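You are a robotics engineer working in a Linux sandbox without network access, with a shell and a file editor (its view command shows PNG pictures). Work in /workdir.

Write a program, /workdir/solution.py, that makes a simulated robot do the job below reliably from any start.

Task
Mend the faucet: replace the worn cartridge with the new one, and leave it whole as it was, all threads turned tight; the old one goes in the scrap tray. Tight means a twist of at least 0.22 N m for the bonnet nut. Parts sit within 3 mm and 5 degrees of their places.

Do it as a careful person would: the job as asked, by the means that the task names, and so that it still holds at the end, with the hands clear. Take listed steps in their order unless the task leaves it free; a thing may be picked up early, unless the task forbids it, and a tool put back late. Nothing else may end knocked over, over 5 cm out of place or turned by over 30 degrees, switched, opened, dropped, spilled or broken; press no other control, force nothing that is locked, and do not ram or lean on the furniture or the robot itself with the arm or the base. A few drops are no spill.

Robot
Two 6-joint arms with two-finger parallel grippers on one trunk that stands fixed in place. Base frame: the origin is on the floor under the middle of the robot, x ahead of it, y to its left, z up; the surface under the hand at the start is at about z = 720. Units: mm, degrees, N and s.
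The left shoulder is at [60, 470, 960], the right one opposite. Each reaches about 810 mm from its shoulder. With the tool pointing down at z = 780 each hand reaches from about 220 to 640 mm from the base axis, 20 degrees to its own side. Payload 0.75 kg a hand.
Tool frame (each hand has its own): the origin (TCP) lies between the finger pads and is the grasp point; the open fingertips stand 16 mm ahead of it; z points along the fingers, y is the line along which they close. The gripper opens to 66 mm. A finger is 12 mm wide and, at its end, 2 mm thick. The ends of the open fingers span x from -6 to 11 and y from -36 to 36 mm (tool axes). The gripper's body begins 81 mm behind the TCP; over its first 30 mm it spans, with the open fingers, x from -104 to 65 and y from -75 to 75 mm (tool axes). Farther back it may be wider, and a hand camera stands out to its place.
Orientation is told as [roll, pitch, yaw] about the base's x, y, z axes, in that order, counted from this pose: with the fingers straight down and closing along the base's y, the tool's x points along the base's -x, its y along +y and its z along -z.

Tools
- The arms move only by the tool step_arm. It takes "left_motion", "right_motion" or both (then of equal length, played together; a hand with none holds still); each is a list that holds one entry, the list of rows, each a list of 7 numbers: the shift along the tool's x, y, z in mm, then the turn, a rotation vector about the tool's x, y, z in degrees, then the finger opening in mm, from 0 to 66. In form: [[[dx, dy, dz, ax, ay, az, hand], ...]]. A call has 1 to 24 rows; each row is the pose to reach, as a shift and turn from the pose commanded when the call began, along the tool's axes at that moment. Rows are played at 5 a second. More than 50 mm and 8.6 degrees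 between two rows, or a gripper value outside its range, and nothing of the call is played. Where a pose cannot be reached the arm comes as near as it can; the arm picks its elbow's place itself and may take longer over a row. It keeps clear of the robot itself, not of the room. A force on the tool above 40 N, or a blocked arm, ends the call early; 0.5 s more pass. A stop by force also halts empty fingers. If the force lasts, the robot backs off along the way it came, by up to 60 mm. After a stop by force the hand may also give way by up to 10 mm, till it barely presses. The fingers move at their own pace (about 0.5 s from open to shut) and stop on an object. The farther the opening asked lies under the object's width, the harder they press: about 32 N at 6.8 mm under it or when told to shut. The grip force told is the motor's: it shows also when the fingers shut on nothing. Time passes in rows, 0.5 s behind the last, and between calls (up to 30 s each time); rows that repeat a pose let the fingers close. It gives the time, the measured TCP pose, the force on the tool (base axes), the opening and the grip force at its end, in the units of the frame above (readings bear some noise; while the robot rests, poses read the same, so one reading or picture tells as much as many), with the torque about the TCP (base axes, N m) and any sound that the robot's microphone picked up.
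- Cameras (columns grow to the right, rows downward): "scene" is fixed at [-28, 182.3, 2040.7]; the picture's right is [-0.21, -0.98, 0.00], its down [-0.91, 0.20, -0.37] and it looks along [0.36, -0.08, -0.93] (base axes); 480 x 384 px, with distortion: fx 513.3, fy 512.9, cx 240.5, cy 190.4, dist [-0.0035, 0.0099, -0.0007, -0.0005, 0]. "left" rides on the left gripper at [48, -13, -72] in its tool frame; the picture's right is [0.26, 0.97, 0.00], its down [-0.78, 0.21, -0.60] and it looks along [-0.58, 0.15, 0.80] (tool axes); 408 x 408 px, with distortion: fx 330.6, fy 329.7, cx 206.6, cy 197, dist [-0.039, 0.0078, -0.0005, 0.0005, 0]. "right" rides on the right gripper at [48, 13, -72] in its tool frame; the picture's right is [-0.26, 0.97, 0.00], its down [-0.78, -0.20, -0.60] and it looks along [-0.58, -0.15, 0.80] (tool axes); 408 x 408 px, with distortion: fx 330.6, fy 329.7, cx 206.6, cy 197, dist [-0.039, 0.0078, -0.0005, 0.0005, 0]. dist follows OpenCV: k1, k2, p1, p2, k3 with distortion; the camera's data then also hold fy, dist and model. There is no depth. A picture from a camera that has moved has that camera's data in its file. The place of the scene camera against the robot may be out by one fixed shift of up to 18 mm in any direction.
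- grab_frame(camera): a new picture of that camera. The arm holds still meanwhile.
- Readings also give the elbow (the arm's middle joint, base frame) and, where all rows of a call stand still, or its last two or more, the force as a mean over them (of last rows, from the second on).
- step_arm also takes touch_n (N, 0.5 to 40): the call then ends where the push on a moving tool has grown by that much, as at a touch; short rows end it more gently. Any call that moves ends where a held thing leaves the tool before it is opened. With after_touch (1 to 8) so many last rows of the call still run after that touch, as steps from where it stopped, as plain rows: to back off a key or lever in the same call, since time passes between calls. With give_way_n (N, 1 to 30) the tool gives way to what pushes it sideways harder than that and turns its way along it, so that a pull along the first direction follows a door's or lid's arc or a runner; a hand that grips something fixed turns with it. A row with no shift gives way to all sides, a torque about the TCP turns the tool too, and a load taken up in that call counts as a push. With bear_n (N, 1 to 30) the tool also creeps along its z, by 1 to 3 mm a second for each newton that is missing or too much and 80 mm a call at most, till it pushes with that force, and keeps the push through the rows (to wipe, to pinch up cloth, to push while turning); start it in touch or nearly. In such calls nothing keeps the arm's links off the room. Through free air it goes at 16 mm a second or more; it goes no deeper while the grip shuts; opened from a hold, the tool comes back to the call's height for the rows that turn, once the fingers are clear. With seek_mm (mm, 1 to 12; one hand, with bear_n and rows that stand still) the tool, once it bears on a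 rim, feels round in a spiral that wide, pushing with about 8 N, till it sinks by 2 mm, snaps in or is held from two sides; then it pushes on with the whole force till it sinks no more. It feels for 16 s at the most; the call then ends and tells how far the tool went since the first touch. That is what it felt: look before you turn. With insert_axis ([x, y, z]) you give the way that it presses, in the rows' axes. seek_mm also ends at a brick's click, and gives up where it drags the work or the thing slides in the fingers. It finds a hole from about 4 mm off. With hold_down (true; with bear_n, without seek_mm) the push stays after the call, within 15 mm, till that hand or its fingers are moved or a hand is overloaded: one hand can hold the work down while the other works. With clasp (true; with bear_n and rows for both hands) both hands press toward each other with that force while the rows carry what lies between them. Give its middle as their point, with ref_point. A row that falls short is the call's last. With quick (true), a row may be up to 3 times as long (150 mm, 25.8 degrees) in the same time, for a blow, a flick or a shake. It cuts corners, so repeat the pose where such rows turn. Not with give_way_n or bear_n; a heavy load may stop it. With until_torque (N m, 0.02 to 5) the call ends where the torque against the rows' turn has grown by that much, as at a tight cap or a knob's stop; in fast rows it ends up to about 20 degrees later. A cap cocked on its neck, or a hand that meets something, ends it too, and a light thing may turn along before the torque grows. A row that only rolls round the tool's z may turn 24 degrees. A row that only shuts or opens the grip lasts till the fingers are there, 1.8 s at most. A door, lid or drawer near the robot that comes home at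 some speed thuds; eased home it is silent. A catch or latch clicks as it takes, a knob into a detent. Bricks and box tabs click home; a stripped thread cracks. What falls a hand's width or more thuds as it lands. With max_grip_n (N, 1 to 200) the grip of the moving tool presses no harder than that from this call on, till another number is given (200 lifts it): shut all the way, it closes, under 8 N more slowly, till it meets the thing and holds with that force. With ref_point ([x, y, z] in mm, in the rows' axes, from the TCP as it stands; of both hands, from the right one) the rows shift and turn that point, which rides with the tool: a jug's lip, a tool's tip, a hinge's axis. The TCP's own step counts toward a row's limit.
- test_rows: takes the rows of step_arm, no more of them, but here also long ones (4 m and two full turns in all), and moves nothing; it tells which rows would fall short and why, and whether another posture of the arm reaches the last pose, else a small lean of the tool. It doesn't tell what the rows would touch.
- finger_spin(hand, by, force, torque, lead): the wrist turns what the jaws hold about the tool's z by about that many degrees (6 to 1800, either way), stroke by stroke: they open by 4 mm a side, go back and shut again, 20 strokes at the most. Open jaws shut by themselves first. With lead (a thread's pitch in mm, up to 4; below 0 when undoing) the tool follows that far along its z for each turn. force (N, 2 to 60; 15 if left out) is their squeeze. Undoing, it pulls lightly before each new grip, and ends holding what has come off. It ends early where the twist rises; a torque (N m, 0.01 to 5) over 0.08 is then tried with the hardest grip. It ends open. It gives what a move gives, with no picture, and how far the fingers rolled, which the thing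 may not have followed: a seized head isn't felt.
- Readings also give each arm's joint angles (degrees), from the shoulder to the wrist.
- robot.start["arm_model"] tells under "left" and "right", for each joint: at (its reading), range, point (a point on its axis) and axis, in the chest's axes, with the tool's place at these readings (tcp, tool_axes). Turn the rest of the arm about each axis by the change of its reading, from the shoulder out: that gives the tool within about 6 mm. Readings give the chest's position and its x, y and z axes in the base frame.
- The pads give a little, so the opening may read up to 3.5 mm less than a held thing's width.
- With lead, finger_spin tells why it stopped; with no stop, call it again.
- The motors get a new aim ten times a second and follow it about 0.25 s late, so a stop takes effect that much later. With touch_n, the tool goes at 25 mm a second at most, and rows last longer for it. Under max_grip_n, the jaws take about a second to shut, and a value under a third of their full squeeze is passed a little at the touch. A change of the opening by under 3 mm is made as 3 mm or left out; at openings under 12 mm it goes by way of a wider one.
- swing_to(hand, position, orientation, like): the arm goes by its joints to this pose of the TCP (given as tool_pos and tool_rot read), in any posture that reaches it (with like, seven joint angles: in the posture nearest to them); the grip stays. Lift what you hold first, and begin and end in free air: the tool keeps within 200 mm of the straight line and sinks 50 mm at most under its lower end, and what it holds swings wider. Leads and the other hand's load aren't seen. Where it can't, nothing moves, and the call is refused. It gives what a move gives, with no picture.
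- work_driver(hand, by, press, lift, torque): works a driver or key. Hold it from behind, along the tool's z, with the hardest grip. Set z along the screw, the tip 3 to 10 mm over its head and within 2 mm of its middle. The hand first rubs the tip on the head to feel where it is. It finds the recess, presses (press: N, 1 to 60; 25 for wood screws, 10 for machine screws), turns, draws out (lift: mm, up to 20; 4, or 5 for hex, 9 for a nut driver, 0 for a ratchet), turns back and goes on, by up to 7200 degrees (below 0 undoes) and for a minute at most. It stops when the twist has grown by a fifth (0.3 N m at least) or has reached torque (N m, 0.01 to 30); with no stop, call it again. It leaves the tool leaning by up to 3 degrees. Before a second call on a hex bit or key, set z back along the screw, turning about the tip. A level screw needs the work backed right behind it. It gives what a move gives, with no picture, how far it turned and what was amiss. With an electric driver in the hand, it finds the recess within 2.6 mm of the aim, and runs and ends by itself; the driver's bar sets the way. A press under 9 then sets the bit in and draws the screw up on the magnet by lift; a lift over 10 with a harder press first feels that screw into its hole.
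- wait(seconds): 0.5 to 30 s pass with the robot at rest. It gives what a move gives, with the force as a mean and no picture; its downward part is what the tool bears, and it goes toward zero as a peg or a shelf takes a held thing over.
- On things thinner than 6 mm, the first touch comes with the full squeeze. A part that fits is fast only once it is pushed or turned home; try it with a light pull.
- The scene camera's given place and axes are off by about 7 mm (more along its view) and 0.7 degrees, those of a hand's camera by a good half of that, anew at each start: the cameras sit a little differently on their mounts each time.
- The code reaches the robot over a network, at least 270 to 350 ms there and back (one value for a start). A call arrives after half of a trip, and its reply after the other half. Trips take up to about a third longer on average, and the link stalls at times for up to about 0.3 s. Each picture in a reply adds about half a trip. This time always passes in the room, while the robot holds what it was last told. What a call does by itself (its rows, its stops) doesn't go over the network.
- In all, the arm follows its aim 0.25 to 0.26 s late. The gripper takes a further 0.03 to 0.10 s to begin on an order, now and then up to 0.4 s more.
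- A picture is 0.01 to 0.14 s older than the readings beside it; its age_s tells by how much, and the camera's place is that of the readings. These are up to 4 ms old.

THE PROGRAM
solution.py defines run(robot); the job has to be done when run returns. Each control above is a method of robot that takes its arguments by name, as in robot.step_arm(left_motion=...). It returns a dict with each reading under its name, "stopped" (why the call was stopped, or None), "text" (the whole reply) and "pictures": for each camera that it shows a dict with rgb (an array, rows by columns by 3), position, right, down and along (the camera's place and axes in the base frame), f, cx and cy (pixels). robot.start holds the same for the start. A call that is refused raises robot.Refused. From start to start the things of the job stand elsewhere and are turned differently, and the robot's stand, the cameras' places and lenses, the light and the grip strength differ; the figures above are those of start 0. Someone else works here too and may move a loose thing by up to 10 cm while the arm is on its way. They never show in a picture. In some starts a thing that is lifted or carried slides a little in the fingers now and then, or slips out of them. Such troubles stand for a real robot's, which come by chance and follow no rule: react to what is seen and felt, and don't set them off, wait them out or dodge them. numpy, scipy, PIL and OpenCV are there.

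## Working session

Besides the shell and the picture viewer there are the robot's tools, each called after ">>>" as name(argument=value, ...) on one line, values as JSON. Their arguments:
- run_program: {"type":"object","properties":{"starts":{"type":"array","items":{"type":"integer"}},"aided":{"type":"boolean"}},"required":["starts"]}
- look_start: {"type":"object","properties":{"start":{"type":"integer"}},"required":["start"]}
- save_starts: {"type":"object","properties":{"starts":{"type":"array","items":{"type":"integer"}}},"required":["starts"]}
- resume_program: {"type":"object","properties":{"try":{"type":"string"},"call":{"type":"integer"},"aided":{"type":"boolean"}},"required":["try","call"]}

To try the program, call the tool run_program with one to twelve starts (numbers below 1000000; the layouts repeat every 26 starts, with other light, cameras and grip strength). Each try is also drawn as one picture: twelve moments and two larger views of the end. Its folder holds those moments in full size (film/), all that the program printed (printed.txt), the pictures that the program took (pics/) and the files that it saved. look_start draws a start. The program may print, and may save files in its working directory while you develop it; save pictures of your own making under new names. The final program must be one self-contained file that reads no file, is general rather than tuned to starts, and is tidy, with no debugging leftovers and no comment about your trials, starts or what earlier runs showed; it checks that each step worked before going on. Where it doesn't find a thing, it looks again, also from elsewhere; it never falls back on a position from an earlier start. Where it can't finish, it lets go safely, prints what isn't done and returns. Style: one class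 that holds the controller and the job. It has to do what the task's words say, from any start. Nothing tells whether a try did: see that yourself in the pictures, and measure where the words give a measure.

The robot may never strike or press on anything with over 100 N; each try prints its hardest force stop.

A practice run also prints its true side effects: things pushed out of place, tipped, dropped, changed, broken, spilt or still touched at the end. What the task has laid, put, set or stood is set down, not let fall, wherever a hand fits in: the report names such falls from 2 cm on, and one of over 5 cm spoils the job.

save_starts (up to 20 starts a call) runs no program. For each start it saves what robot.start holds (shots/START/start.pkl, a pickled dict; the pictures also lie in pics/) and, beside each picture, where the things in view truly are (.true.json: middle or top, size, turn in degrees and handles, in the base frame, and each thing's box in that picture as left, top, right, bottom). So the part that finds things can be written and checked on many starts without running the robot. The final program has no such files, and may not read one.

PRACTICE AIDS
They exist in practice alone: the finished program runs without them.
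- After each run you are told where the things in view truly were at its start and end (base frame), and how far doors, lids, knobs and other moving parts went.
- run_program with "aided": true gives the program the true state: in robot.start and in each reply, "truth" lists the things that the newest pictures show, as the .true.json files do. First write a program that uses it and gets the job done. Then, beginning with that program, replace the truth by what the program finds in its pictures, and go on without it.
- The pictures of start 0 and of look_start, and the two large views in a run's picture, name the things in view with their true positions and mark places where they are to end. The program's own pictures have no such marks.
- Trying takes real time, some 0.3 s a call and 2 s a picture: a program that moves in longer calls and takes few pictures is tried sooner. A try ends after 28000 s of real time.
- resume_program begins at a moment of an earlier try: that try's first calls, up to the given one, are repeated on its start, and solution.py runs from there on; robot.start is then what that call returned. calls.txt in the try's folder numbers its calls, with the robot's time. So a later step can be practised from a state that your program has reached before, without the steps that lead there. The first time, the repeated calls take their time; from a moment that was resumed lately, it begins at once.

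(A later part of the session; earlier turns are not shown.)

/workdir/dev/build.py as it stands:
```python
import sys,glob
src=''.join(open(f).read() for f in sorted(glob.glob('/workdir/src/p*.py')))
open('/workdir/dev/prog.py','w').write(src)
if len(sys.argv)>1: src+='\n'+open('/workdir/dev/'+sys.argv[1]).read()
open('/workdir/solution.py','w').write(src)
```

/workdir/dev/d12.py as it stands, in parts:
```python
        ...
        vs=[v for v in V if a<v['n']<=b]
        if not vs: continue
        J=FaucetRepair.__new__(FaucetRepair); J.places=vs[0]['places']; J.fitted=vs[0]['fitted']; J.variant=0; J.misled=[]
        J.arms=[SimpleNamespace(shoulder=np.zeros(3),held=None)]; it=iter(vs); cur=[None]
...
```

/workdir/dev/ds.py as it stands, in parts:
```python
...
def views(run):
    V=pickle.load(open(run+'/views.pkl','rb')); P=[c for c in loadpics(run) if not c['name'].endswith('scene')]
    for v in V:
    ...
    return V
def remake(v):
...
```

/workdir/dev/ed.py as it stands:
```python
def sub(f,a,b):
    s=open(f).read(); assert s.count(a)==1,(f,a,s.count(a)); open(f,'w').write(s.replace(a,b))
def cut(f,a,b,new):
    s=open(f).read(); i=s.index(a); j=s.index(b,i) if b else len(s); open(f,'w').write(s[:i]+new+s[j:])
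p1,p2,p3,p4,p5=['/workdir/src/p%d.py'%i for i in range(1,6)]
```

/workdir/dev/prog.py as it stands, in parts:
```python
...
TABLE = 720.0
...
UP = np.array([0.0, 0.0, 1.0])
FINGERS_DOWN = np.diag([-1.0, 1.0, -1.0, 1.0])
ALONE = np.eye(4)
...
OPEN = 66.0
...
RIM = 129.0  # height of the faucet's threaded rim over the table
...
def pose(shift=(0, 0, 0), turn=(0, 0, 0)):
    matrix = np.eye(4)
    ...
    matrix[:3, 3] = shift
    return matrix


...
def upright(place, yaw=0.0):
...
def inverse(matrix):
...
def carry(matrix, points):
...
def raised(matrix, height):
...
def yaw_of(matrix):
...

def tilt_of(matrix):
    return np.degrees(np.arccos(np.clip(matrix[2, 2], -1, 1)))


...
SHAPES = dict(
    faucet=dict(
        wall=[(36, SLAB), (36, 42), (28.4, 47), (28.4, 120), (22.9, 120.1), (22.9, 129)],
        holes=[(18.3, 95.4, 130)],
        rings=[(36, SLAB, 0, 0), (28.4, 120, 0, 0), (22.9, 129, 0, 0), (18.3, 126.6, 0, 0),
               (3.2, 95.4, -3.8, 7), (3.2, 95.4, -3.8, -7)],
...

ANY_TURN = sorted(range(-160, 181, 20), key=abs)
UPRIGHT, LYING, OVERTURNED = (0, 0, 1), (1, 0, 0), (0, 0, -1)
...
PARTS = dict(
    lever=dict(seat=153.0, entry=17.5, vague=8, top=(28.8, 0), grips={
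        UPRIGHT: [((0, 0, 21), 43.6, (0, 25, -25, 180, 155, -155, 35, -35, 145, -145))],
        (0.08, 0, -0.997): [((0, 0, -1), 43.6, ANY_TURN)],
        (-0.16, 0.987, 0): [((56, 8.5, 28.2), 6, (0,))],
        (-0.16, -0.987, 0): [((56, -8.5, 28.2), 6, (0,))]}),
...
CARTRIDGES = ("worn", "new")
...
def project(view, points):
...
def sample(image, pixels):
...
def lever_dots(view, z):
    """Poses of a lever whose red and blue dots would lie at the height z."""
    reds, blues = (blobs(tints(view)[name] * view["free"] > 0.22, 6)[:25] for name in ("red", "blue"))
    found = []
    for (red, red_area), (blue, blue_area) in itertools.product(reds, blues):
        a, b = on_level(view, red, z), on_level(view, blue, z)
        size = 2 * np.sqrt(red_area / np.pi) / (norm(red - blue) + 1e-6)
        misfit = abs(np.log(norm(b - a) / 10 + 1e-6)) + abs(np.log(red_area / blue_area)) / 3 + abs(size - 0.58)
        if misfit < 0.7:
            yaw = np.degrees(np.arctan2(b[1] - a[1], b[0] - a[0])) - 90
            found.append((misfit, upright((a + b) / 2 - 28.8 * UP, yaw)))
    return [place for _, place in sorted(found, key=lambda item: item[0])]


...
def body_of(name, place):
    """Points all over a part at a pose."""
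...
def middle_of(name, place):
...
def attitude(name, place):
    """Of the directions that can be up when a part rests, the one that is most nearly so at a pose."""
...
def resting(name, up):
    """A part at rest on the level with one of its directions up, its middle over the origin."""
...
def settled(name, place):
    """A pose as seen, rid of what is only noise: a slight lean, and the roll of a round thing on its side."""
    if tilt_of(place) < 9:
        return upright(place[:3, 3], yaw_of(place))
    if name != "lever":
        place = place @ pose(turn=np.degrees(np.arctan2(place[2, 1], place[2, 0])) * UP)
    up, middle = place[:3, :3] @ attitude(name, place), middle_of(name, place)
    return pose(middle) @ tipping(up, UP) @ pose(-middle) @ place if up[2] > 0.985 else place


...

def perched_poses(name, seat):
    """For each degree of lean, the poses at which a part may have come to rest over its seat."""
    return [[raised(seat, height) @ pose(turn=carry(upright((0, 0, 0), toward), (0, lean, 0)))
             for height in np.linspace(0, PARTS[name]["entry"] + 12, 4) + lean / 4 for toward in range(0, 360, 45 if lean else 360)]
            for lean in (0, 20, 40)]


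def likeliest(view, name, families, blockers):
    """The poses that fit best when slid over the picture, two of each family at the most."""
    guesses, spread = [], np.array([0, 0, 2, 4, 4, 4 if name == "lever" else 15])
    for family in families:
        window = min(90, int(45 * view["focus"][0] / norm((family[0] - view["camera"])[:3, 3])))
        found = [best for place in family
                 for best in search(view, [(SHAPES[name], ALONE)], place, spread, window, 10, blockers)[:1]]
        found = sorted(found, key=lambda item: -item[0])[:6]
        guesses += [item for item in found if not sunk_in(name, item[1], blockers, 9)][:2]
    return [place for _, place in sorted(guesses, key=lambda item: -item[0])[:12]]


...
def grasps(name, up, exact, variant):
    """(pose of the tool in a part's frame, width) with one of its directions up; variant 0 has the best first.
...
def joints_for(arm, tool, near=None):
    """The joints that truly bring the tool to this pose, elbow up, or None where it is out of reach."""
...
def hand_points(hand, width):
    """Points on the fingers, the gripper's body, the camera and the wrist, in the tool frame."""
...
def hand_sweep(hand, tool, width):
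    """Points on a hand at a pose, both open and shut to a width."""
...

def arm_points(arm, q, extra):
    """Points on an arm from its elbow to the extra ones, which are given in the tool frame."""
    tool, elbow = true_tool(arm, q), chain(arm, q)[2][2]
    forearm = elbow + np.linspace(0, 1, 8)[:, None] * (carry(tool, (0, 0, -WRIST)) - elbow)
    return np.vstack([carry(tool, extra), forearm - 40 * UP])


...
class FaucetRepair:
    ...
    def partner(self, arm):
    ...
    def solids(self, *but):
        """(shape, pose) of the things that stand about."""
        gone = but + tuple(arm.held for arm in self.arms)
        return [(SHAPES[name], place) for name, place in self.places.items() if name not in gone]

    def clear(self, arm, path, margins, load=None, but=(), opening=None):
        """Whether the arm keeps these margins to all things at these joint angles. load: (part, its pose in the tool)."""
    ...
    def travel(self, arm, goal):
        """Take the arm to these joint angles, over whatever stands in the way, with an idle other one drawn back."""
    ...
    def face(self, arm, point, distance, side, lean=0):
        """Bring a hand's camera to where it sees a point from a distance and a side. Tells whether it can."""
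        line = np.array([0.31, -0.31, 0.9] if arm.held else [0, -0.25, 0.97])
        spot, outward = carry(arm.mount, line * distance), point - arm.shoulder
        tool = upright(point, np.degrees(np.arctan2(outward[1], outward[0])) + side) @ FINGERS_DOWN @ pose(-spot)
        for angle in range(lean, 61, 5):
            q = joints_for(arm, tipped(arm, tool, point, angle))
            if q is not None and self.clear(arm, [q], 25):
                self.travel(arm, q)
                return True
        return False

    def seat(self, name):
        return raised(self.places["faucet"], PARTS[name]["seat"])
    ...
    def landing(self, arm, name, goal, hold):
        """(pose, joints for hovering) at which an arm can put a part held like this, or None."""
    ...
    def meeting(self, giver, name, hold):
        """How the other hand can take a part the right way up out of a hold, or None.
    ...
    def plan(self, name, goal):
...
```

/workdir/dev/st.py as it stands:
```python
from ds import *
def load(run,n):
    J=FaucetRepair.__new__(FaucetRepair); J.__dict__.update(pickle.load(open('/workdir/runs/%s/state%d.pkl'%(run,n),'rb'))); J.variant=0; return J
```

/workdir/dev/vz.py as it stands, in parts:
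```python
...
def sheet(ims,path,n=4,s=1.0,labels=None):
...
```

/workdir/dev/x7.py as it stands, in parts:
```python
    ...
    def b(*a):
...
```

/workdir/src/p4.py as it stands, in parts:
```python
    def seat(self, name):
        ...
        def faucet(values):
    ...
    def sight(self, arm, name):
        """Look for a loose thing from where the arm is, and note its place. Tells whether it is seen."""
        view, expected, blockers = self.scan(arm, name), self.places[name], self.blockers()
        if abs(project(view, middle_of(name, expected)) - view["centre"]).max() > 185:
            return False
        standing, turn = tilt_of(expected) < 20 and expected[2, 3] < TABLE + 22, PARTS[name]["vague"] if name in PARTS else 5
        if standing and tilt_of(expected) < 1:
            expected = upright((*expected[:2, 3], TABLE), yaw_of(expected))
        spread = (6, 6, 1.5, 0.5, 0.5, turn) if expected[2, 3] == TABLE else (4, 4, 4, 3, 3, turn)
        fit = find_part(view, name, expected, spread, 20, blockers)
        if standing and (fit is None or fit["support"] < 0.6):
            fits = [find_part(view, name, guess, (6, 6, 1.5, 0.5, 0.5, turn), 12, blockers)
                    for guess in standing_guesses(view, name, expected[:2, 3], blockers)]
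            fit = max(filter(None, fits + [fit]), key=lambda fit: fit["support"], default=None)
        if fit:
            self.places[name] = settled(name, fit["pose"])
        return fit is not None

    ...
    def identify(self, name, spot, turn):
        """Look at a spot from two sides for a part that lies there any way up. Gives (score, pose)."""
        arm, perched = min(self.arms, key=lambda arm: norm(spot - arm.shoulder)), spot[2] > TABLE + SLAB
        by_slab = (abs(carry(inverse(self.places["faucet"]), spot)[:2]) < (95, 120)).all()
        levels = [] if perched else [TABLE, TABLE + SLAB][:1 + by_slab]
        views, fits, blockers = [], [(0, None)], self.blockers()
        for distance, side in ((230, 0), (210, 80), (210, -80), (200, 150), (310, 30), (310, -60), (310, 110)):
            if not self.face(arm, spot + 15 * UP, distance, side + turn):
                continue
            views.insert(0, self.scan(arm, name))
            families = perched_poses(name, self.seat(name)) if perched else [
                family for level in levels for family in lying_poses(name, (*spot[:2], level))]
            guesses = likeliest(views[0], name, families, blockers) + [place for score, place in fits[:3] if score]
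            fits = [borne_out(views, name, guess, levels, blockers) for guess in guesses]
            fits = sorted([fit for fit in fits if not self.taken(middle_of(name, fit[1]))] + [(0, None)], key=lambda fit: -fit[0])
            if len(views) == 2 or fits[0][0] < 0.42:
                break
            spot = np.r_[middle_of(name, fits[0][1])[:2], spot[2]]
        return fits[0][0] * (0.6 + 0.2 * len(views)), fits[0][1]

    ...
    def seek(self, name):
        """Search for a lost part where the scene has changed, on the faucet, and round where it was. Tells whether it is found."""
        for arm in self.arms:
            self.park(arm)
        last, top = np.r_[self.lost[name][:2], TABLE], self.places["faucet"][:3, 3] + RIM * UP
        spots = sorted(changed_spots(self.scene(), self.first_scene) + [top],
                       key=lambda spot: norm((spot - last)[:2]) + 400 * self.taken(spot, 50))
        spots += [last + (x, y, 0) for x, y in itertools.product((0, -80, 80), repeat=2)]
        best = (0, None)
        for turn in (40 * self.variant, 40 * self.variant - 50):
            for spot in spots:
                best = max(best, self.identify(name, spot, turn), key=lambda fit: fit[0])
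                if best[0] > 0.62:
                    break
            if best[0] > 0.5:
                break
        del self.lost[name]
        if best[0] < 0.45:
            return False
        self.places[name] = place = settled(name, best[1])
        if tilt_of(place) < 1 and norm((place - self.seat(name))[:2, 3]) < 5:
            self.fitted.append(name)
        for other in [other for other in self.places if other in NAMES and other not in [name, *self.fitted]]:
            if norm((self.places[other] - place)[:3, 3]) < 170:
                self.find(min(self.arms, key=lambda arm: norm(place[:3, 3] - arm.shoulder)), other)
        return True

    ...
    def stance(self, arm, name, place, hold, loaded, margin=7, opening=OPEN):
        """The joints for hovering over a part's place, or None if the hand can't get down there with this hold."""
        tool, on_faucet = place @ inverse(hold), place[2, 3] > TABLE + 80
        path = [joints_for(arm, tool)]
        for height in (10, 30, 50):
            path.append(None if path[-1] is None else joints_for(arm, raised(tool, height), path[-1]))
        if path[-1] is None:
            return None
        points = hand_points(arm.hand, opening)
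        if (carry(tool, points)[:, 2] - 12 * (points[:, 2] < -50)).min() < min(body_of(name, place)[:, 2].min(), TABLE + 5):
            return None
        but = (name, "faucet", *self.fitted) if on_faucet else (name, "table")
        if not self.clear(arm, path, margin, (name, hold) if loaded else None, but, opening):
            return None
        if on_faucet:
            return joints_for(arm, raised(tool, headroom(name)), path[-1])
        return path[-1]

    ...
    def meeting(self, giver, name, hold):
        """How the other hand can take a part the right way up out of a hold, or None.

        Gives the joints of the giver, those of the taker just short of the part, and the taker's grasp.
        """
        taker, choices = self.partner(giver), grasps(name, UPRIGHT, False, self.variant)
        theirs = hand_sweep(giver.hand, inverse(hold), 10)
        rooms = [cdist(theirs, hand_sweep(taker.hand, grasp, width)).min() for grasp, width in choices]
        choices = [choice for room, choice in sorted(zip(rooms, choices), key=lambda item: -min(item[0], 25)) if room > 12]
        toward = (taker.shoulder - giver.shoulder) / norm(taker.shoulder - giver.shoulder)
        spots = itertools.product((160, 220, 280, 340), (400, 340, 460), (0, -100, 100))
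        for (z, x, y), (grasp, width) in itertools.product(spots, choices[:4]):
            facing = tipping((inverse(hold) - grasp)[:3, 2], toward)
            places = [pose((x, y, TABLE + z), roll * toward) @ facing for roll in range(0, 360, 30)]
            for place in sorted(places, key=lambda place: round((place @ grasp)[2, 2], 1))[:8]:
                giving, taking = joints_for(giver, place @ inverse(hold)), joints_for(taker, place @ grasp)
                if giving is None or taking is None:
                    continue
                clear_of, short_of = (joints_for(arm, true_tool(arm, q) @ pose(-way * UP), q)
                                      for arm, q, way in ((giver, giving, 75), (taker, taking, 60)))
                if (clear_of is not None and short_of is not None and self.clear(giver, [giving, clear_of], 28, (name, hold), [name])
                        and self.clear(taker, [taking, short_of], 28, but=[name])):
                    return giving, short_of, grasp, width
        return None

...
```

```bash
cd /workdir/dev; export PYTHONPATH=.:$PYTHONPATH; awk '/state 191/,/state 225/' ../runs/037_start31/trace.txt | cut -c1-190 | head -24; grep -n "stopped" ../runs/037_start31/trace.txt | cut -c1-220; awk '/lever., .faucet/,0' ../runs/037_start31/trace.txt | cut -c1-170 | head -40
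```

```text
=== state 191 ('worn', 'tray')
 191-191 t400 plan  ('worn', 'tray') right tool [ 454.75 -163.60  788.59] tilt 0 -> tray
 194-195 t411 sight r worn True | est-true [-6.64 -1.23 -1.22] yaw -173/-173 tilt 0/0
 195-195 t411 plan  ('worn', 'tray') right tool [ 453.80 -164.05  788.48] tilt 0 -> tray
 197-198 t418 sight r worn True | est-true [-5.98 -1.43 -1.18] yaw -174/-173 tilt 0/0
JUMP lever 199 [470.0, -239.0, 739.0] -> [531.0, -230.0, 739.0] tilt 0
 200-201 t425 grip r w 8.9 hold [ -0.21   0.00 -69.36  -0.41   0.11 179.90]
 202-203 t427 check_hold r w 8.9 hold [  0.03   0.48 -69.60  -0.14  -0.59 179.65] | est-true [-5.77 -0.68 -1.05] yaw -174/-174 tilt 0/0
 206-207 t435 check_hold r w 8.9 hold [ -0.70   0.16 -74.97   0.96  -0.17 179.29] | est-true [-6.18 -1.56 -1.24] yaw -163/-162 tilt 1/1
 207-208 t435 sight r tray False | est-true [  0.00 -16.00   0.00] yaw 90/-180 tilt 0/0
 210-211 t440 sight r tray False | est-true [  0.00 -16.00   0.00] yaw 90/-180 tilt 0/0
 212-213 t446 sight r tray True | est-true [-1.79 -4.38  0.78] yaw 90/-180 tilt 0/0
 216-217 t455 check_hold r w 8.9 hold [ -0.02   0.15 -77.88  -0.46  -0.14 179.47] | est-true [-5.75 -1.27 -0.00] yaw -161/-160 tilt 1/0
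 218-227 t469 bear r most 3 left 18.4 off [ 1.80 -0.23 18.94  0.08 -0.51  0.05]
 229-230 t474 sight r worn True | est-true [-6.09 -0.79 -1.18] yaw -161/-160 tilt 0/0
=== state 230 ('new', 'faucet')
 230-230 t474 plan  ('new', 'faucet') right tool [ 388.40 -179.16  789.34] tilt 0 -> faucet
 233-234 t486 sight r new True | est-true [-6.25 -0.50  0.10] yaw 58/58 tilt 0/0
 236-237 t493 grip r w 8.9 hold [ -0.09   0.00 -70.09   0.02  -0.06 179.82]
 238-239 t495 check_hold r w 8.9 hold [  0.22   0.03 -71.24   0.45   0.10 179.13] | est-true [-6.24  0.42 -1.35] yaw 57/58 tilt 0/0
 243-244 t508 check_hold r w 8.9 hold [  0.05   0.18 -71.63   1.00  -0.27 179.44] | est-true [-5.43 -0.83 -1.51] yaw -180/-179 tilt 1/0
 245-251 t518 bear r most 4 left -1.4 off [ 0.10  0.40 -1.01  0.07 -0.02 -0.08]
 244-251 t518 enter r 
   >> 264 step_arm stopped in row 2 (right hand): the force on the tool passed its limit at 40 N (the readings are from after the stop); the commanded pose is now the measured one ['stopped 
80:   >> 264 step_arm stopped in row 2 (right hand): the force on the tool passed its limit at 40 N (the readings are from after the stop); the commanded pose is now the measured one ['stopped in row 2 (right hand): the 
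97:   >> 326 step_arm stopped in row 6 (right hand): the torque grew by the amount asked; the commanded pose is now the measured one ['stopped in row 6 (right hand): the torque grew by the amount asked; the commanded pos
=== state 386 ('lever', 'faucet')
 386-386 t803 plan  ('lever', 'faucet') right tool [ 490.98 -224.67  740.52] tilt 0 -> faucet
 389-390 t812 sight r lever False | est-true [-66.53  -9.75  -0.48] yaw -150/-148 tilt 0/0
 392-393 t818 sight r lever True | est-true [-5.58 -1.34 -0.71] yaw -149/-148 tilt 0/0
 393-393 t818 plan  ('lever', 'faucet') right tool [ 551.44 -215.43  740.29] tilt 0 -> faucet
 395-396 t823 sight r lever False | est-true [-5.58 -1.34 -0.71] yaw -149/-148 tilt 0/0
 398-399 t828 sight r lever True | est-true [-5.96 -1.43 -0.58] yaw -149/-148 tilt 0/0
 399-399 t828 plan  ('lever', 'faucet') right tool [ 551.07 -215.55  740.42] tilt 0 -> faucet
 401-402 t833 sight r lever False | est-true [-5.96 -1.43 -0.58] yaw -149/-148 tilt 0/0
 404-405 t838 sight r lever True | est-true [-5.97 -1.42 -0.60] yaw -149/-148 tilt 0/0
 405-405 t838 plan  ('lever', 'faucet') right tool [ 551.07 -215.54  740.40] tilt 0 -> faucet
 407-408 t843 sight r lever False | est-true [-5.97 -1.42 -0.60] yaw -149/-148 tilt 0/0
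 410-411 t848 sight r lever True | est-true [-6.03 -1.55 -0.56] yaw -149/-148 tilt 0/0
 411-411 t848 plan  ('lever', 'faucet') right tool [ 551.01 -215.68  740.44] tilt 0 -> faucet
 413-414 t853 sight r lever False | est-true [-6.03 -1.55 -0.56] yaw -149/-148 tilt 0/0
 416-417 t858 sight r lever True | est-true [-5.89 -1.38 -0.85] yaw -149/-148 tilt 0/0
 417-417 t858 plan  ('lever', 'faucet') right tool [ 551.15 -215.50  740.15] tilt 0 -> faucet
 419-420 t863 sight r lever False | est-true [-5.89 -1.38 -0.85] yaw -149/-148 tilt 0/0
 422-423 t868 sight r lever True | est-true [-6.28 -1.62 -0.67] yaw -149/-148 tilt 0/0
Mishap: the lever does not stay where it is seen
 423-425 t873 free_hands  
=== state 425 seek
 427-431 t901 identify  lever at [ 554.00 -200.00  720.00] score 0.82 | est-true [-6.10 -0.62 -1.54] yaw -148/-148 tilt 1/0
 425-431 t901 seek  lever True ['new', 'nut', 'dome']
=== state 431 ('lever', 'faucet')
 431-431 t901 plan  ('lever', 'faucet') right tool [ 550.95 -214.39  739.76] tilt 0 -> faucet
 433-434 t923 sight r lever False | est-true [-6.04 -0.35 -1.24] yaw -148/-148 tilt 0/0
 436-437 t928 sight r lever True | est-true [-5.75 -1.48 -0.67] yaw -149/-148 tilt 0/0
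 437-437 t928 plan  ('lever', 'faucet') right tool [ 551.30 -215.61  740.33] tilt 0 -> faucet
 439-440 t934 sight r lever False | est-true [-5.75 -1.48 -0.67] yaw -149/-148 tilt 0/0
 442-443 t939 sight r lever True | est-true [-5.86 -1.45 -0.75] yaw -149/-148 tilt 0/0
 443-443 t939 plan  ('lever', 'faucet') right tool [ 551.18 -215.56  740.25] tilt 0 -> faucet
 445-446 t944 sight r lever False | est-true [-5.86 -1.45 -0.75] yaw -149/-148 tilt 0/0
 448-449 t949 sight r lever True | est-true [-5.71 -1.48 -0.79] yaw -149/-148 tilt 0/0
 449-449 t949 plan  ('lever', 'faucet') right tool [ 551.35 -215.62  740.21] tilt 0 -> faucet
 451-452 t954 sight r lever False | est-true [-5.71 -1.48 -0.79] yaw -149/-148 tilt 0/0
 454-455 t959 sight r lever True | est-true [-5.92 -1.49 -0.79] yaw -149/-148 tilt 0/0
 455-455 t959 plan  ('lever', 'faucet') right tool [ 551.14 -215.63  740.21] tilt 0 -> faucet
 457-458 t964 sight r lever False | est-true [-5.92 -1.49 -0.79] yaw -149/-148 tilt 0/0
 460-461 t968 sight r lever True | est-true [-5.88 -1.44 -0.61] yaw -149/-148 tilt 0/0
```

```bash
cd /workdir/dev; awk '/state 709/,0' ../runs/037_start35/trace.txt | cut -c1-190 | head -16; echo; grep -n "identify" ../runs/037_start35/trace.txt | cut -c1-150 | sed -n 8,70p; echo; grep  "identify\|stopped" ../runs/037_start37/trace.txt | cut -c1-150 | head -30; grep "stopped\|>>" ../runs/037_start32/trace.txt | cut -c1-200 | tail
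```

```text
=== state 709 ('dome', 'faucet')
 709-709 t1881 plan  ('dome', 'faucet') left tool [ 446.69  324.63  743.28] tilt 0 -> hand
 711-712 t1895 sight l dome True | est-true [-0.85 -1.93 -3.83] yaw 48/-139 tilt 180/180
 714-715 t1902 grip l w 54.6 hold [  -0.39    0.00    3.79 -179.11  -16.84    0.04]
 716-717 t1904 check_hold l w 54.6 hold [  -1.52   -0.14    7.62 -178.80  -16.72    0.44] | est-true [-1.77 -2.74 -0.40] yaw 80/-139 tilt 179/180
 720-721 t1922 check_hold l w 54.6 hold [  4.01  -0.08   2.27 178.72  16.55   6.51] | est-true [-4.11 -2.02  0.29] yaw 173/55 tilt 115/115
 728-729 t1942 grip r w 55.8 hold [ 10.72   0.00 -20.32 -33.50 -39.05  74.72]
 717-731 t1947 hand_over l 
Mishap: the dome can't be put in place as it is held
 732-733 t1951 check_hold r w 55.8 hold [ 12.65  -0.07 -20.38 -33.69 -39.55  75.00] | est-true [-2.67 -1.98 -0.04] yaw 175/55 tilt 115/115
 731-733 free_hands RAISES there is no place to set the dome down
Mishap: there is no place to set the dome down
 734-735 t1958 check_hold r w 55.8 hold [ 12.65  -0.09 -20.42 -33.66 -39.52  75.06] | est-true [-2.60 -2.60  0.57] yaw 175/55 tilt 115/114
 733-735 free_hands RAISES there is no place to set the dome down
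Mishap: there is no place to set the dome down
 736-737 t1965 check_hold r w 55.8 hold [ 12.65  -0.09 -20.33 -33.77 -39.64  75.04] | est-true [-3.16 -2.26 -0.31] yaw 176/56 tilt 115/114

113: 364-366 t841 identify  nut at [ 482.00  392.00  720.00] score 0.00 | est-true [ 182.62   18.83   39.05] yaw 95/53 tilt 82/180
114: 366-368 t847 identify  nut at [ 414.00  292.00  720.00] score 0.00 | est-true [  87.42 -105.04   21.51] yaw -11/53 tilt 113/180
115: 368-372 t860 identify  nut at [ 398.00   52.00  720.00] score -0.00 | est-true [  41.41 -290.06  -12.70] yaw -176/53 tilt 83/180
116: 372-375 t871 identify  nut at [ 450.00   56.00  720.00] score 0.00
117: 375-377 t876 identify  nut at [ 416.45   47.91  849.00] score 0.00 | est-true [  38.23 -335.14  114.35] yaw -177/53 tilt 37/180
118: 377-380 t885 identify  nut at [ 502.00   60.00  720.00] score 0.00 | est-true [ 157.11 -294.83   17.08] yaw -7/53 tilt 85/180
119: 380-384 t908 identify  nut at [334.00 -36.00 720.00] score 0.09 | est-true [  20.98 -378.60   31.92] yaw -28/53 tilt 62/180
120: 384-386 t920 identify  nut at [526.00 -44.00 720.00] score 0.00 | est-true [ 193.28 -436.41   -1.59] yaw -28/53 tilt 114/180
121: 386-388 t927 identify  nut at [326.00 -88.00 720.00] score 0.05 | est-true [ -12.58 -401.84   32.52] yaw 167/53 tilt 61/180
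122: 388-390 t934 identify  nut at [ 454.00 -116.00  720.00] score 0.00 | est-true [  73.10 -453.40   -9.77] yaw 1/53 tilt 99/180
123: 390-392 t940 identify  nut at [ 510.00 -116.00  720.00] score 0.11 | est-true [ 166.04 -443.10    5.89] yaw -6/53 tilt 144/180
124: 392-395 t952 identify  nut at [ 506.00  344.00  720.00] score -0.00 | est-true [ 207.45   10.71   39.44] yaw -58/53 tilt 68/180
125: 395-397 t959 identify  nut at [ 402.00  240.00  720.00] score 0.00 | est-true [  72.66 -169.37   28.91] yaw 9/53 tilt 101/180
126: 397-399 t966 identify  nut at [ 534.00  388.00  720.00] score -0.00 | est-true [ 239.00    0.06   35.06] yaw -14/53 tilt 125/180
127: 399-401 t973 identify  nut at [ 454.00  244.00  720.00] score 0.00 | est-true [ 120.09 -152.40   20.12] yaw -169/53 tilt 90/180
128: 401-403 t982 identify  nut at [ 430.00  196.00  720.00] score 0.00 | est-true [ 112.89 -198.97   32.09] yaw -113/53 tilt 121/180
129: 403-408 t1001 identify  nut at [482.00 -72.00 720.00] score 0.00 | est-true [ 172.68 -466.30   13.10] yaw -22/53 tilt 118/180
130: 408-412 t1019 identify  nut at [ 369.30  396.25  720.00] score 0.27 | est-true [  2.37  -2.13 -11.13] yaw 145/53 tilt 163/180
131: 412-414 t1025 identify  nut at [ 369.30  316.25  720.00] score 0.18 | est-true [ 4.13 -2.19 -6.44] yaw 79/53 tilt 22/180
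132: 414-416 t1032 identify  nut at [ 369.30  476.25  720.00] score 0.00 | est-true [ 32.92  72.52   4.17] yaw 110/53 tilt 81/180
133: 416-420 t1047 identify  nut at [ 289.30  396.25  720.00] score 0.66 | est-true [-2.76 -2.86  1.11] yaw 79/53 tilt 177/180
200: 636-640 t1578 identify  dome at [ 450.00  340.00  720.00] score 0.60 | est-true [-1.31 -0.37 -4.72] yaw 138/-139 tilt 175/180
201: 640-644 t1600 identify  dome at [ 438.00  288.00  720.00] score 0.59 | est-true [-1.44 -0.15 -4.91] yaw 143/-139 tilt 175/180
202: 644-646 t1613 identify  dome at [ 398.00  324.00  720.00] score 0.31 | est-true [-12.60  -1.42  11.50] yaw -88/-139 tilt 166/180
203: 646-653 t1648 identify  dome at [ 502.00   60.00  720.00] score 0.38 | est-true [  19.29 -254.61   50.17] yaw 12/-139 tilt 86/180
204: 653-655 t1655 identify  dome at [ 450.00   56.00  720.00] score 0.00 | est-true [ -38.94 -220.89   11.70] yaw -39/-139 tilt 170/180
205: 655-658 t1664 identify  dome at [ 398.00   60.00  720.00] score 0.00 | est-true [ -46.15 -226.73   69.16] yaw -165/-139 tilt 45/180
206: 658-662 t1679 identify  dome at [ 416.45   47.91  849.00] score 0.14 | est-true [ -67.57 -275.95  132.73] yaw 170/-139 tilt 43/180
207: 662-666 t1693 identify  dome at [534.00 -88.00 720.00] score 0.16 | est-true [  58.04 -426.63   -3.71] yaw -24/-139 tilt 109/180
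208: 666-670 t1711 identify  dome at [442.00 -92.00 720.00] score 0.26 | est-true [  -6.38 -485.33   -6.93] yaw 66/-139 tilt 105/180
209: 670-672 t1723 identify  dome at [ 490.00 -116.00  720.00] score 0.26 | est-true [  47.19 -444.56   15.60] yaw -28/-139 tilt 116/180
210: 672-674 t1730 identify  dome at [326.00 -84.00 720.00] score 0.13 | est-true [ -84.69 -394.39   39.90] yaw 93/-139 tilt 115/180
211: 674-677 t1744 identify  dome at [ 402.00  240.00  720.00] score 0.13 | est-true [-32.35 -46.31  12.57] yaw 93/-139 tilt 95/180
212: 677-679 t1754 identify  dome at [ 430.00  196.00  720.00] score 0.31 | est-true [  -6.51 -156.67   26.21] yaw -93/-139 tilt 126/180
213: 679-684 t1775 identify  dome at [486.00 -64.00 720.00] score 0.19 | est-true [  30.82 -385.66    9.51] yaw -13/-139 tilt 114/180
214: 684-688 t1796 identify  dome at [ 526.84  345.02  720.00] score 0.06 | est-true [ 99.45 -12.86  29.64] yaw -145/-139 tilt 80/180
215: 688-690 t1804 identify  dome at [ 526.84  265.02  720.00] score 0.09 | est-true [ 89.62 -45.33  18.04] yaw -120/-139 tilt 91/180
216: 690-692 t1812 identify  dome at [ 526.84  425.02  720.00] score 0.15 | est-true [ 88.28  90.41  18.42] yaw -89/-139 tilt 91/180
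217: 692-696 t1828 identify  dome at [ 446.84  345.02  720.00] score 0.57 | est-true [-1.45 -0.43 -4.34] yaw 160/-139 tilt 175/180
218: 696-698 t1841 identify  dome at [ 446.84  265.02  720.00] score 0.21 | est-true [  4.92 -17.14  -4.30] yaw -76/-139 tilt 167/180
219: 698-700 t1848 identify  dome at [ 446.84  425.02  720.00] score 0.04 | est-true [-37.40 127.15  -5.96] yaw -108/-139 tilt 81/180
220: 700-702 t1857 identify  dome at [ 606.84  345.02  720.00] score 0.07 | est-true [ 145.13   18.93    5.23] yaw 12/-139 tilt 113/180
221: 702-704 t1865 identify  dome at [ 606.84  265.02  720.00] score 0.30 | est-true [169.62 -72.24  21.46] yaw 14/-139 tilt 120/180
222: 704-706 t1872 identify  dome at [ 606.84  425.02  720.00] score 0.01 | est-true [127.24  87.91 -11.26] yaw -87/-139 tilt 86/180

 182-184 t384 identify  worn at [ 397.86  116.88  849.00] score 0.30 | est-true [-5.80 -4.11 -2.50] yaw -149/129 tilt 35/89
 184-186 t391 identify  worn at [ 398.00  156.00  720.00] score 0.16 | est-true [-66.76  56.83 -61.68] yaw -170/129 tilt 31/89
 186-189 t405 identify  worn at [ 354.00  128.00  720.00] score 0.18 | est-true [-79.88 -19.25 -67.91] yaw -56/129 tilt 32/89
 189-193 t419 identify  worn at [ 446.00  132.00  720.00] score 0.09 | est-true [  54.50   30.34 -123.23] yaw 108/129 tilt 157/89
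 193-195 t432 identify  worn at [ 442.00  184.00  720.00] score 0.20 | est-true [-13.15  68.89 -96.11] yaw 137/129 tilt 157/89
 195-197 t440 identify  worn at [ 438.00  236.00  720.00] score 0.21 | est-true [  -1.52   89.92 -126.78] yaw -47/129 tilt 89/89
 197-199 t447 identify  worn at [ 534.00  228.00  720.00] score 0.17 | est-true [146.05 143.72 -89.67] yaw -169/129 tilt 146/89
 199-201 t455 identify  worn at [ 354.00  332.00  720.00] score 0.10 | est-true [ -76.26  256.91 -112.50] yaw 21/129 tilt 4/89
 201-203 t462 identify  worn at [ 514.00  304.00  720.00] score 0.27 | est-true [  63.54  240.01 -128.85] yaw -141/129 tilt 163/89
 203-205 t470 identify  worn at [ 330.00  384.00  720.00] score 0.10 | est-true [-86.68 264.33 -97.46] yaw 11/129 tilt 4/89
 205-207 t478 identify  worn at [ 278.00  388.00  720.00] score 0.10 | est-true [-152.90  314.58  -93.06] yaw -69/129 tilt 139/89
 207-209 t487 identify  worn at [ 490.00  256.00  720.00] score 0.08 | est-true [  82.66  163.73 -108.45] yaw 137/129 tilt 123/89
 209-211 t494 identify  worn at [ 426.00  328.00  720.00] score 0.17 | est-true [ 21.58 249.65 -91.80] yaw 27/129 tilt 11/89
 211-213 t501 identify  worn at [ 302.00  340.00  720.00] score 0.12 | est-true [-111.33  263.82 -101.36] yaw 5/129 tilt 2/89
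 213-215 t509 identify  worn at [ 395.83  117.94  720.00] score 0.15 | est-true [ -0.50  26.73 -48.23] yaw 177/129 tilt 144/89
 215-217 t515 identify  worn at [ 395.83   37.94  720.00] score 0.12 | est-true [-66.22 -61.48 -84.30] yaw -133/129 tilt 150/89
 217-221 t530 identify  worn at [ 395.83  197.94  720.00] score 0.29 | est-true [-42.49  85.96 -76.59] yaw 153/129 tilt 155/89
 221-223 t538 identify  worn at [ 315.83  117.94  720.00] score 0.22 | est-true [-133.61   15.20  -78.44] yaw 7/129 tilt 28/89
 223-225 t545 identify  worn at [ 315.83   37.94  720.00] score 0.11 | est-true [-75.69 -52.82 -99.70] yaw 126/129 tilt 59/89
 225-229 t558 identify  worn at [ 315.83  197.94  720.00] score 0.16 | est-true [-88.76  70.40 -87.59] yaw 65/129 tilt 91/89
 229-233 t572 identify  worn at [ 475.83  117.94  720.00] score 0.16 | est-true [  45.70   27.52 -126.33] yaw 155/129 tilt 60/89
 233-237 t587 identify  worn at [ 475.83   37.94  720.00] score 0.33 | est-true [  71.59  -37.52 -120.56] yaw 157/139 tilt 150/71
 237-241 t600 identify  worn at [ 475.83  197.94  720.00] score 0.20 | est-true [  55.97   94.84 -129.21] yaw -145/158 tilt 87/74
 241-243 t607 identify  worn at [ 397.86  116.88  849.00] score 0.25 | est-true [ 8.25 15.94 -6.13] yaw -168/158 tilt 2/74
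 243-245 t611 identify  worn at [ 398.00  156.00  720.00] score 0.27 | est-true [ 10.25  57.03 -76.86] yaw 118/158 tilt 149/74
 245-247 t620 identify  worn at [ 354.00  128.00  720.00] score 0.14 | est-true [-50.79  43.99 -90.85] yaw -134/158 tilt 83/74
 247-249 t626 identify  worn at [ 446.00  132.00  720.00] score 0.13 | est-true [ 26.55  48.63 -97.04] yaw 112/158 tilt 151/74
 249-251 t633 identify  worn at [ 442.00  184.00  720.00] score 0.25 | est-true [ 26.99  67.60 -66.06] yaw 85/158 tilt 11/74
 251-253 t642 identify  worn at [ 438.00  236.00  720.00] score 0.18 | est-true [  -7.73   92.66 -114.17] yaw 117/158 tilt 126/74
 253-255 t648 identify  worn at [ 534.00  228.00  720.00] score 0.14 | est-true [ 129.47  148.63 -119.82] yaw 92/158 tilt 9/74
   >> 356 step_arm None ["left hand out of reach, approached as far as the arm can: row 1 (row 1: the arm would meet the robot's body; short by 4.0 mm and 0.0 degrees)"]
 351-356 identify RAISES the left arm is stopped on its way
 199-356 seek RAISES the left arm is stopped on its way
Mishap: the left arm is stopped on its way
   >> 453 step_arm None ["left hand out of reach, approached as far as the arm can: row 4 (row 4: the arm would meet the robot's body; short by 6.0 mm and 1.0 degrees)"]
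   >> 455 step_arm None ["left hand out of reach, approached as far as the arm can: row 2 (row 2: the arm would meet the robot's body; short by 4.0 mm and 1.0 degrees)"]
   >> 457 step_arm None ["left hand out of reach, approached as far as the arm can: row 2 (row 2: the arm would meet the robot's body; short by 4.0 mm and 1.0 degrees)"]
 452-457 identify RAISES the left arm is stopped on its way
 356-457 seek RAISES the left arm is stopped on its way
Mishap: the left arm is stopped on its way
```

```bash
cd /workdir/dev; export PYTHONPATH=.:$PYTHONPATH; cat > /tmp/a.py <<'EOF'
from st import *
import collections
J=load('037_start34',332)
for k,p in J.places.items(): print(k,np.int32(p[:3,3]),'%.0f %.1f'%(yaw_of(p),tilt_of(p)))
name='nut'; start=upright(J.places[name][:3,3], yaw_of(J.places["faucet"])); arm=J.arms[0]
print('nut in leaflet frame',carry(inverse(J.places['leaflet']),start[:3,3]))
C=collections.Counter()
for grasp,w in grasps(name,UPRIGHT,False,0):
    tool=start@grasp; q=joints_for(arm,tool); t=round(tilt_of(tool@FINGERS_DOWN))
    if q is None: C[t,'reach']+=1; continue
    pts=arm_points(arm,q,hand_points(arm.hand,OPEN)); L=carry(inverse(J.places['leaflet']),pts)
    C[t,'leaf %d'%(5*int(L[:,2].min()//5)),'floor %d'%(carry(tool,hand_points(arm.hand,OPEN))[72:,2].min()-720)]+=1
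for k in sorted(C,key=str): print(k,C[k],end='; ')
V=[v for v in views('/workdir/runs/037_start34') if 322<v['n']<=332]
ims=[]
for v in V[-3:]:
    im=v['rgb'].copy(); w=remake(v)
    pts=carry(J.places['leaflet'],[(0,y,0) for y in range(-210,211,10)]+[(x,s*210,0) for x in range(0,300,10) for s in (-1,1)])
    for u in project(w,pts): cv2.circle(im,tuple(np.int32(u)),1,(0,255,0),-1)
    ims.append(im)
V=[v for v in views('/workdir/runs/037_start37') if 182<v['n']<=186]
ims+=[v['rgb'] for v in V]
V=[v for v in views('/workdir/runs/037_start31') if v['n'] in (208,211,396)]
ims+=[v['rgb'] for v in V]
sheet(ims,'/workdir/dev/s.png',4,0.8,['']*len(ims))
EOF
python /tmp/a.py
```

```text
table [   0    0  720] 0 0.0
trunk [ 0  0  0] 0 0.0
faucet [ 417   46  719] -180 0.0
worn [ 430 -108  722] -136 0.0
dome [ 542  397  720] 171 0.0
lever [ 466  271  720] 153 0.0
leaflet [650 -29 719] 19 61.3
tray [ 428 -109  718] 161 0.0
new [ 417   46  814] -180 0.0
nut [ 638  209  719] 2 0.0
nut in leaflet frame [ 30.96 229.60 -56.89]
(0, 'reach') 18; (10, 'reach') 36; (18, 'leaf -85', 'floor 54') 1; (18, 'reach') 35; (26, 'leaf -70', 'floor 41') 1; (26, 'leaf -75', 'floor 47') 1; (26, 'leaf -80', 'floor 41') 1; (26, 'leaf -85', 'floor 41') 1; (26, 'leaf -85', 'floor 47') 2; (26, 'leaf -90', 'floor 41') 1; (26, 'reach') 29; (36, 'leaf -60', 'floor 24') 1; (36, 'leaf -65', 'floor 23') 1; (36, 'leaf -70', 'floor 23') 1; (36, 'leaf -70', 'floor 24') 1; (36, 'leaf -80', 'floor 23') 1; (36, 'leaf -80', 'floor 24') 1; (36, 'leaf -85', 'floor 23') 1; (36, 'leaf -85', 'floor 24') 1; (36, 'leaf -90', 'floor 23') 1; (36, 'leaf -90', 'floor 24') 1; (36, 'reach') 26; (48, 'leaf -100', 'floor -5') 1; (48, 'leaf -60', 'floor 3') 1; (48, 'leaf -65', 'floor -5') 1; (48, 'leaf -70', 'floor -5') 1; (48, 'leaf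 -70', 'floor 3') 1; (48, 'leaf -85', 'floor -5') 1; (48, 'leaf -85', 'floor 3') 1; (48, 'leaf -95', 'floor 3') 1; (48, 'reach') 28; 
```

View /workdir/dev/s.png

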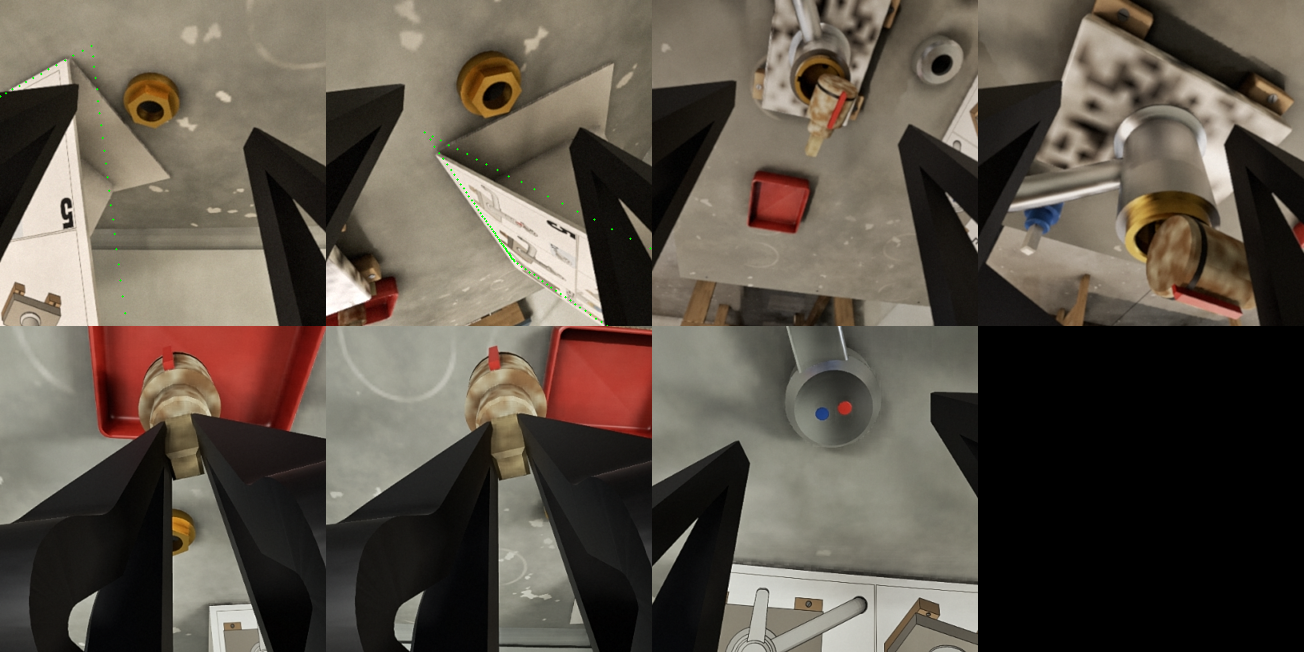

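```bash
cd /workdir/dev; export PYTHONPATH=.:$PYTHONPATH; cat > /tmp/e.py <<'EOF'
from ed import *
sub(p4,'''        if abs(project(view, middle_of(name, expected)) - view["centre"]).max() > 185:
            return False
''','''        if sample(view["free"], project(view, body_of(name, expected))).mean() < 0.1:
            return False
''')
sub(p4,'if best[0] > 0.62:','if best[0] > 0.56:')
sub(p4,'if best[0] > 0.5:','if best[0] > 0.47:')
sub(p4,'if best[0] < 0.45:','if best[0] < 0.42:')
sub(p4,'if len(views) == 2 or fits[0][0] < 0.42:','if len(views) == 2 or fits[0][0] < 0.35:')
cut(p1,'def perched_poses','def likeliest','''def perched_poses(name, seat):
    """For each degree of lean, the poses at which a part may have come to rest on top of the faucet."""
    if name in CARTRIDGES:
        rim = seat[:3, 3] + (RIM - PARTS[name]["seat"]) * UP
        leaning = [[upright(rim - depth * UP, yaw) @ resting(name, (np.sin(lean), 0, np.cos(lean)))
                    for depth in (0, 12) for yaw in range(0, 360, 15)] for lean in np.radians((20, 45, 70, 90))]
    else:
        leaning = [[raised(seat, height + lean / 4) @ pose(turn=carry(upright((0, 0, 0), toward), (0, lean, 0)))
                    for height in np.linspace(0, PARTS[name]["entry"] + 12, 4) for toward in range(0, 360, 45)] for lean in (20, 40)]
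    return [[raised(seat, height) for height in np.linspace(0, PARTS[name]["entry"] + 12, 5)]] + leaning


''')
sub(p3,'''            if q is not None and self.clear(arm, [q], 25):
                self.travel(arm, q)
                return True
        return False''','''            if q is not None and self.clear(arm, [q], 25):
                with suppress(RuntimeError):
                    self.travel(arm, q)
                    return True
                break
        return False''')
sub(p3,'''        return [(SHAPES[name], place) for name, place in self.places.items() if name not in gone]
''','''        solids = [(SHAPES[name], place) for name, place in self.places.items() if name not in gone]
        return solids + [(PERCH, self.places["faucet"])] if self.lost and "faucet" not in but else solids
''')
sub(p1,'''ANY_TURN = sorted''','''PERCH = dict(wall=[(55, RIM), (55, RIM + 65)])  # where a lost part may lie on top of the faucet

ANY_TURN = sorted''')
sub(p2,'''def arm_points(''','''def over_floor(hand, tool, width, floor):
    """Whether the fingers keep above a height, and the rest of the hand well above it."""
    points = hand_points(hand, width)
    return (carry(tool, points)[:, 2] - 12 * (points[:, 2] < -50)).min() >= floor


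def arm_points(''')
sub(p4,'''        if path[-1] is None:
            return None
        points = hand_points(arm.hand, opening)
        if (carry(tool, points)[:, 2] - 12 * (points[:, 2] < -50)).min() < min(body_of(name, place)[:, 2].min(), TABLE + 5):
            return None
        but = (name, "faucet", *self.fitted) if on_faucet else (name, "table")
''','''        if path[-1] is None or not over_floor(arm.hand, tool, opening, min(body_of(name, place)[:, 2].min(), TABLE + 5)):
            return None
        but = (name, "faucet", *self.fitted) if on_faucet and tilt_of(place) < 45 else (name, "table")
''')
sub(p4,'''        if on_faucet:
            return joints_for''','''        if on_faucet and tilt_of(place) < 45:
            return joints_for''')
sub(p4,'''        tool, on_faucet = place @ inverse(hold), place[2, 3] > TABLE + 80''','''        tool, on_faucet = place @ inverse(hold), place[2, 3] > TABLE + 80 and tilt_of(place) < 45''')
sub(p4,'''if on_faucet and tilt_of(place) < 45 else (name, "table")''','''if on_faucet else (name, "table")''')
sub(p4,'''        if on_faucet and tilt_of(place) < 45:
''','''        if on_faucet:
''')
sub(p4,'''        taker, choices = self.partner(giver), grasps(name, UPRIGHT, False, self.variant)
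''','''        taker = self.partner(giver)
        choices = [(grasp, width) for grasp, width in grasps(name, UPRIGHT, False, self.variant)
                   if over_floor(taker.hand, grasp, OPEN, 0)]
''')
sub(p4,'-min(item[0], 25)','-min(item[0], 20)')
EOF
python /tmp/e.py; sed -n '/def goals/,/def meeting/p' ../src/p4.py
```

```text
    def goals(self, arm, name, goal, hold):
        """The poses at which a part would be where it should, the best first."""
        turns = (0, 30, -30, 60, -60, 90, -90, 120, -120, 150, -150, 180)
        if goal == "faucet":
            return [self.seat(name) @ pose(turn=(yaw_of(FINGERS_DOWN @ hold) + 180 + turn) * UP) for turn in turns
                    ] if name in ROUND else [self.seat(name)]
        if goal == "tray":
            spots = carry(self.places["tray"], [(x, y, 4) for y in (0, -12, 12) for x in (0, -26, 26)])
        elif goal in ("table", "aside"):
            spots = self.resting_spots(arm, name)
        elif name in ROUND:
            spots = np.array([(*goal[:2], TABLE)])
        else:
            return [upright((*goal[:2], TABLE), goal[2] + turn) for turn in (0, 8, -8)]
        rest = resting(name, attitude(name, FINGERS_DOWN @ hold)) if goal in ("aside", "tray") else ALONE
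        if tilt_of(rest @ inverse(hold) @ FINGERS_DOWN) > 66:
            return []
        yaw = yaw_of(FINGERS_DOWN @ hold @ inverse(rest))
        return [upright(spot, np.degrees(np.arctan2(*(spot - arm.shoulder)[1::-1])) + yaw + turn) @ rest
                for spot in spots[:40] for turn in turns]

    def landing(self, arm, name, goal, hold):
        """(pose, joints for hovering) at which an arm can put a part held like this, or None."""
        for place in self.goals(arm, name, goal, hold):
            hover = self.stance(arm, name, place, hold, True)
            if hover is not None:
                return place, hover
        return None

    def meeting(self, giver, name, hold):
```

```bash
cd /workdir/dev; export PYTHONPATH=.:$PYTHONPATH; cat > /tmp/e.py <<'EOF'
from ed import *
cut(p4,'''        rest = resting(name, attitude(name, FINGERS_DOWN @ hold))''','''    def landing(''','''        held, rests = FINGERS_DOWN @ hold, [ALONE]
        if goal in ("aside", "tray"):
            rests = [resting(name, attitude(name, held) + share * held[2, :3]) for share in (0, 0.7)]
        return [upright(spot, bearing(spot - arm.shoulder) + yaw_of(held @ inverse(rest)) + turn) @ rest
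                for rest in rests if tilt_of(rest @ inverse(held)) < 66 for spot in spots[:40] for turn in turns]

''')
sub(p1,'''def tilt_of(''','''def bearing(direction):
    return np.degrees(np.arctan2(direction[1], direction[0]))


def tilt_of(''')
sub(p3,'''        spot, outward = carry(arm.mount, line * distance), point - arm.shoulder
        tool = upright(point, np.degrees(np.arctan2(outward[1], outward[0])) + side) @ FINGERS_DOWN @ pose(-spot)
''','''        tool = upright(point, bearing(point - arm.shoulder) + side) @ FINGERS_DOWN @ pose(-carry(arm.mount, line * distance))
''')
sub(p1,'''            yaw = np.degrees(np.arctan2(b[1] - a[1], b[0] - a[0])) - 90
            found.append((misfit, upright((a + b) / 2 - 28.8 * UP, yaw)))''','''            found.append((misfit, upright((a + b) / 2 - 28.8 * UP, bearing(b - a) - 90)))''')
sub(p1,'''np.degrees(np.arctan2(place[2, 1], place[2, 0])) * UP''','''bearing(place[2]) * UP''')
EOF
python /tmp/e.py; cd ..; python dev/build.py x7.py; cd dev; sed -i 's/J.misled=\[\]/J.lost={}/; s/        if not vs: continue/        if not vs or (masked==2 and spot[2]<800): continue/' d12.py; python d12.py 2 '037_*' | cut -c1-150 | sed 's/array//; s/, dtype=int32//'
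cat > /tmp/a.py <<'EOF'
from st import *
J=load('037_start35',709); t0=time.time(); name='dome'
w=J.plan(name,'faucet'); hold=inverse(w.tool)@J.places[name]; print(w.arm.hand,w.goal)
w.arm.held=name; w.arm.hold=hold
g,t,grasp,width=J.meeting(w.arm,name,hold); print(tilt_of(grasp@FINGERS_DOWN),cdist(hand_sweep(w.arm.hand,inverse(hold),10),hand_sweep('right',grasp,width)).min())
w.arm.held=None
hold=FINGERS_DOWN@pose((12.65,-0.07,-20.38),(-33.69,-39.55,75.00))
for goal in ('table','aside'):
    l=J.landing(J.arms[1],name,goal,hold); print(goal,l and tilt_of(l[0]),time.time()-t0)
EOF
python /tmp/a.py; python tp.py | grep -c FAIL
```

```text
start32 88 dome [ 394  120  849] 1 was 0.24 now 0.24 err 401 (([-170,  325, -113]), 0) 20 1s
start32 201 worn [ 394  120  849] 1 was 0.18 now 0.24 err -1 None 93 3s
start32 304 worn [ 394  120  849] 1 was 0.26 now 0.24 err -1 None 85 3s
start32 359 worn [ 394  120  849] 1 was 0.29 now 0.21 err -1 None 41 3s
start32 425 worn [ 394  120  849] 1 was 0.22 now 0.27 err -1 None 12 4s
start32 460 worn [ 394  120  849] 2 was 0.32 now 0.26 err -1 None 73 4s
start32 534 worn [ 394  120  849] 1 was 0.25 now 0.25 err -1 None 5 3s
start34 140 nut [ 417   46  849] 1 was 0.00 now 0.00 err 274 (([ 223,  166, -118]), 0) 41 1s
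start35 58 lever [ 416   47  849] 1 was 0.25 now 0.25 err 190 (([   7,  170, -110]), 0) 11 2s
start35 375 nut [ 416   47  849] 1 was 0.00 now 0.00 err 356 (([ -85,  311, -118]), 180) 37 1s
start35 658 dome [ 416   47  849] 1 was 0.14 now 0.14 err 314 (([  31,  277, -113]), 180) 43 1s
start36 90 dome [ 402  133  849] 1 was 0.23 now 0.10 err -1 None 31 1s
start36 197 nut [ 402  134  849] 1 was 0.16 now 0.16 err 147 (([ 103,   17, -109]), 145) 21 1s
start36 363 new [ 402  134  849] 1 was 0.15 now 0.00 err 274 (([ 106, -178, -113]), 90) 23 3s
start37 182 worn [ 397  116  849] 1 was 0.30 now 0.51 err 8 (([31, -8, 19]), 89) 92 3s
start37 241 worn [ 397  116  849] 1 was 0.25 now 0.50 err 5 (([24, -6, 20]), 74) 77 3s
left hand
36.0 18.3151630036406
table None 11.435915231704712
aside 19.5194621626397 13.362385988235474
0
```

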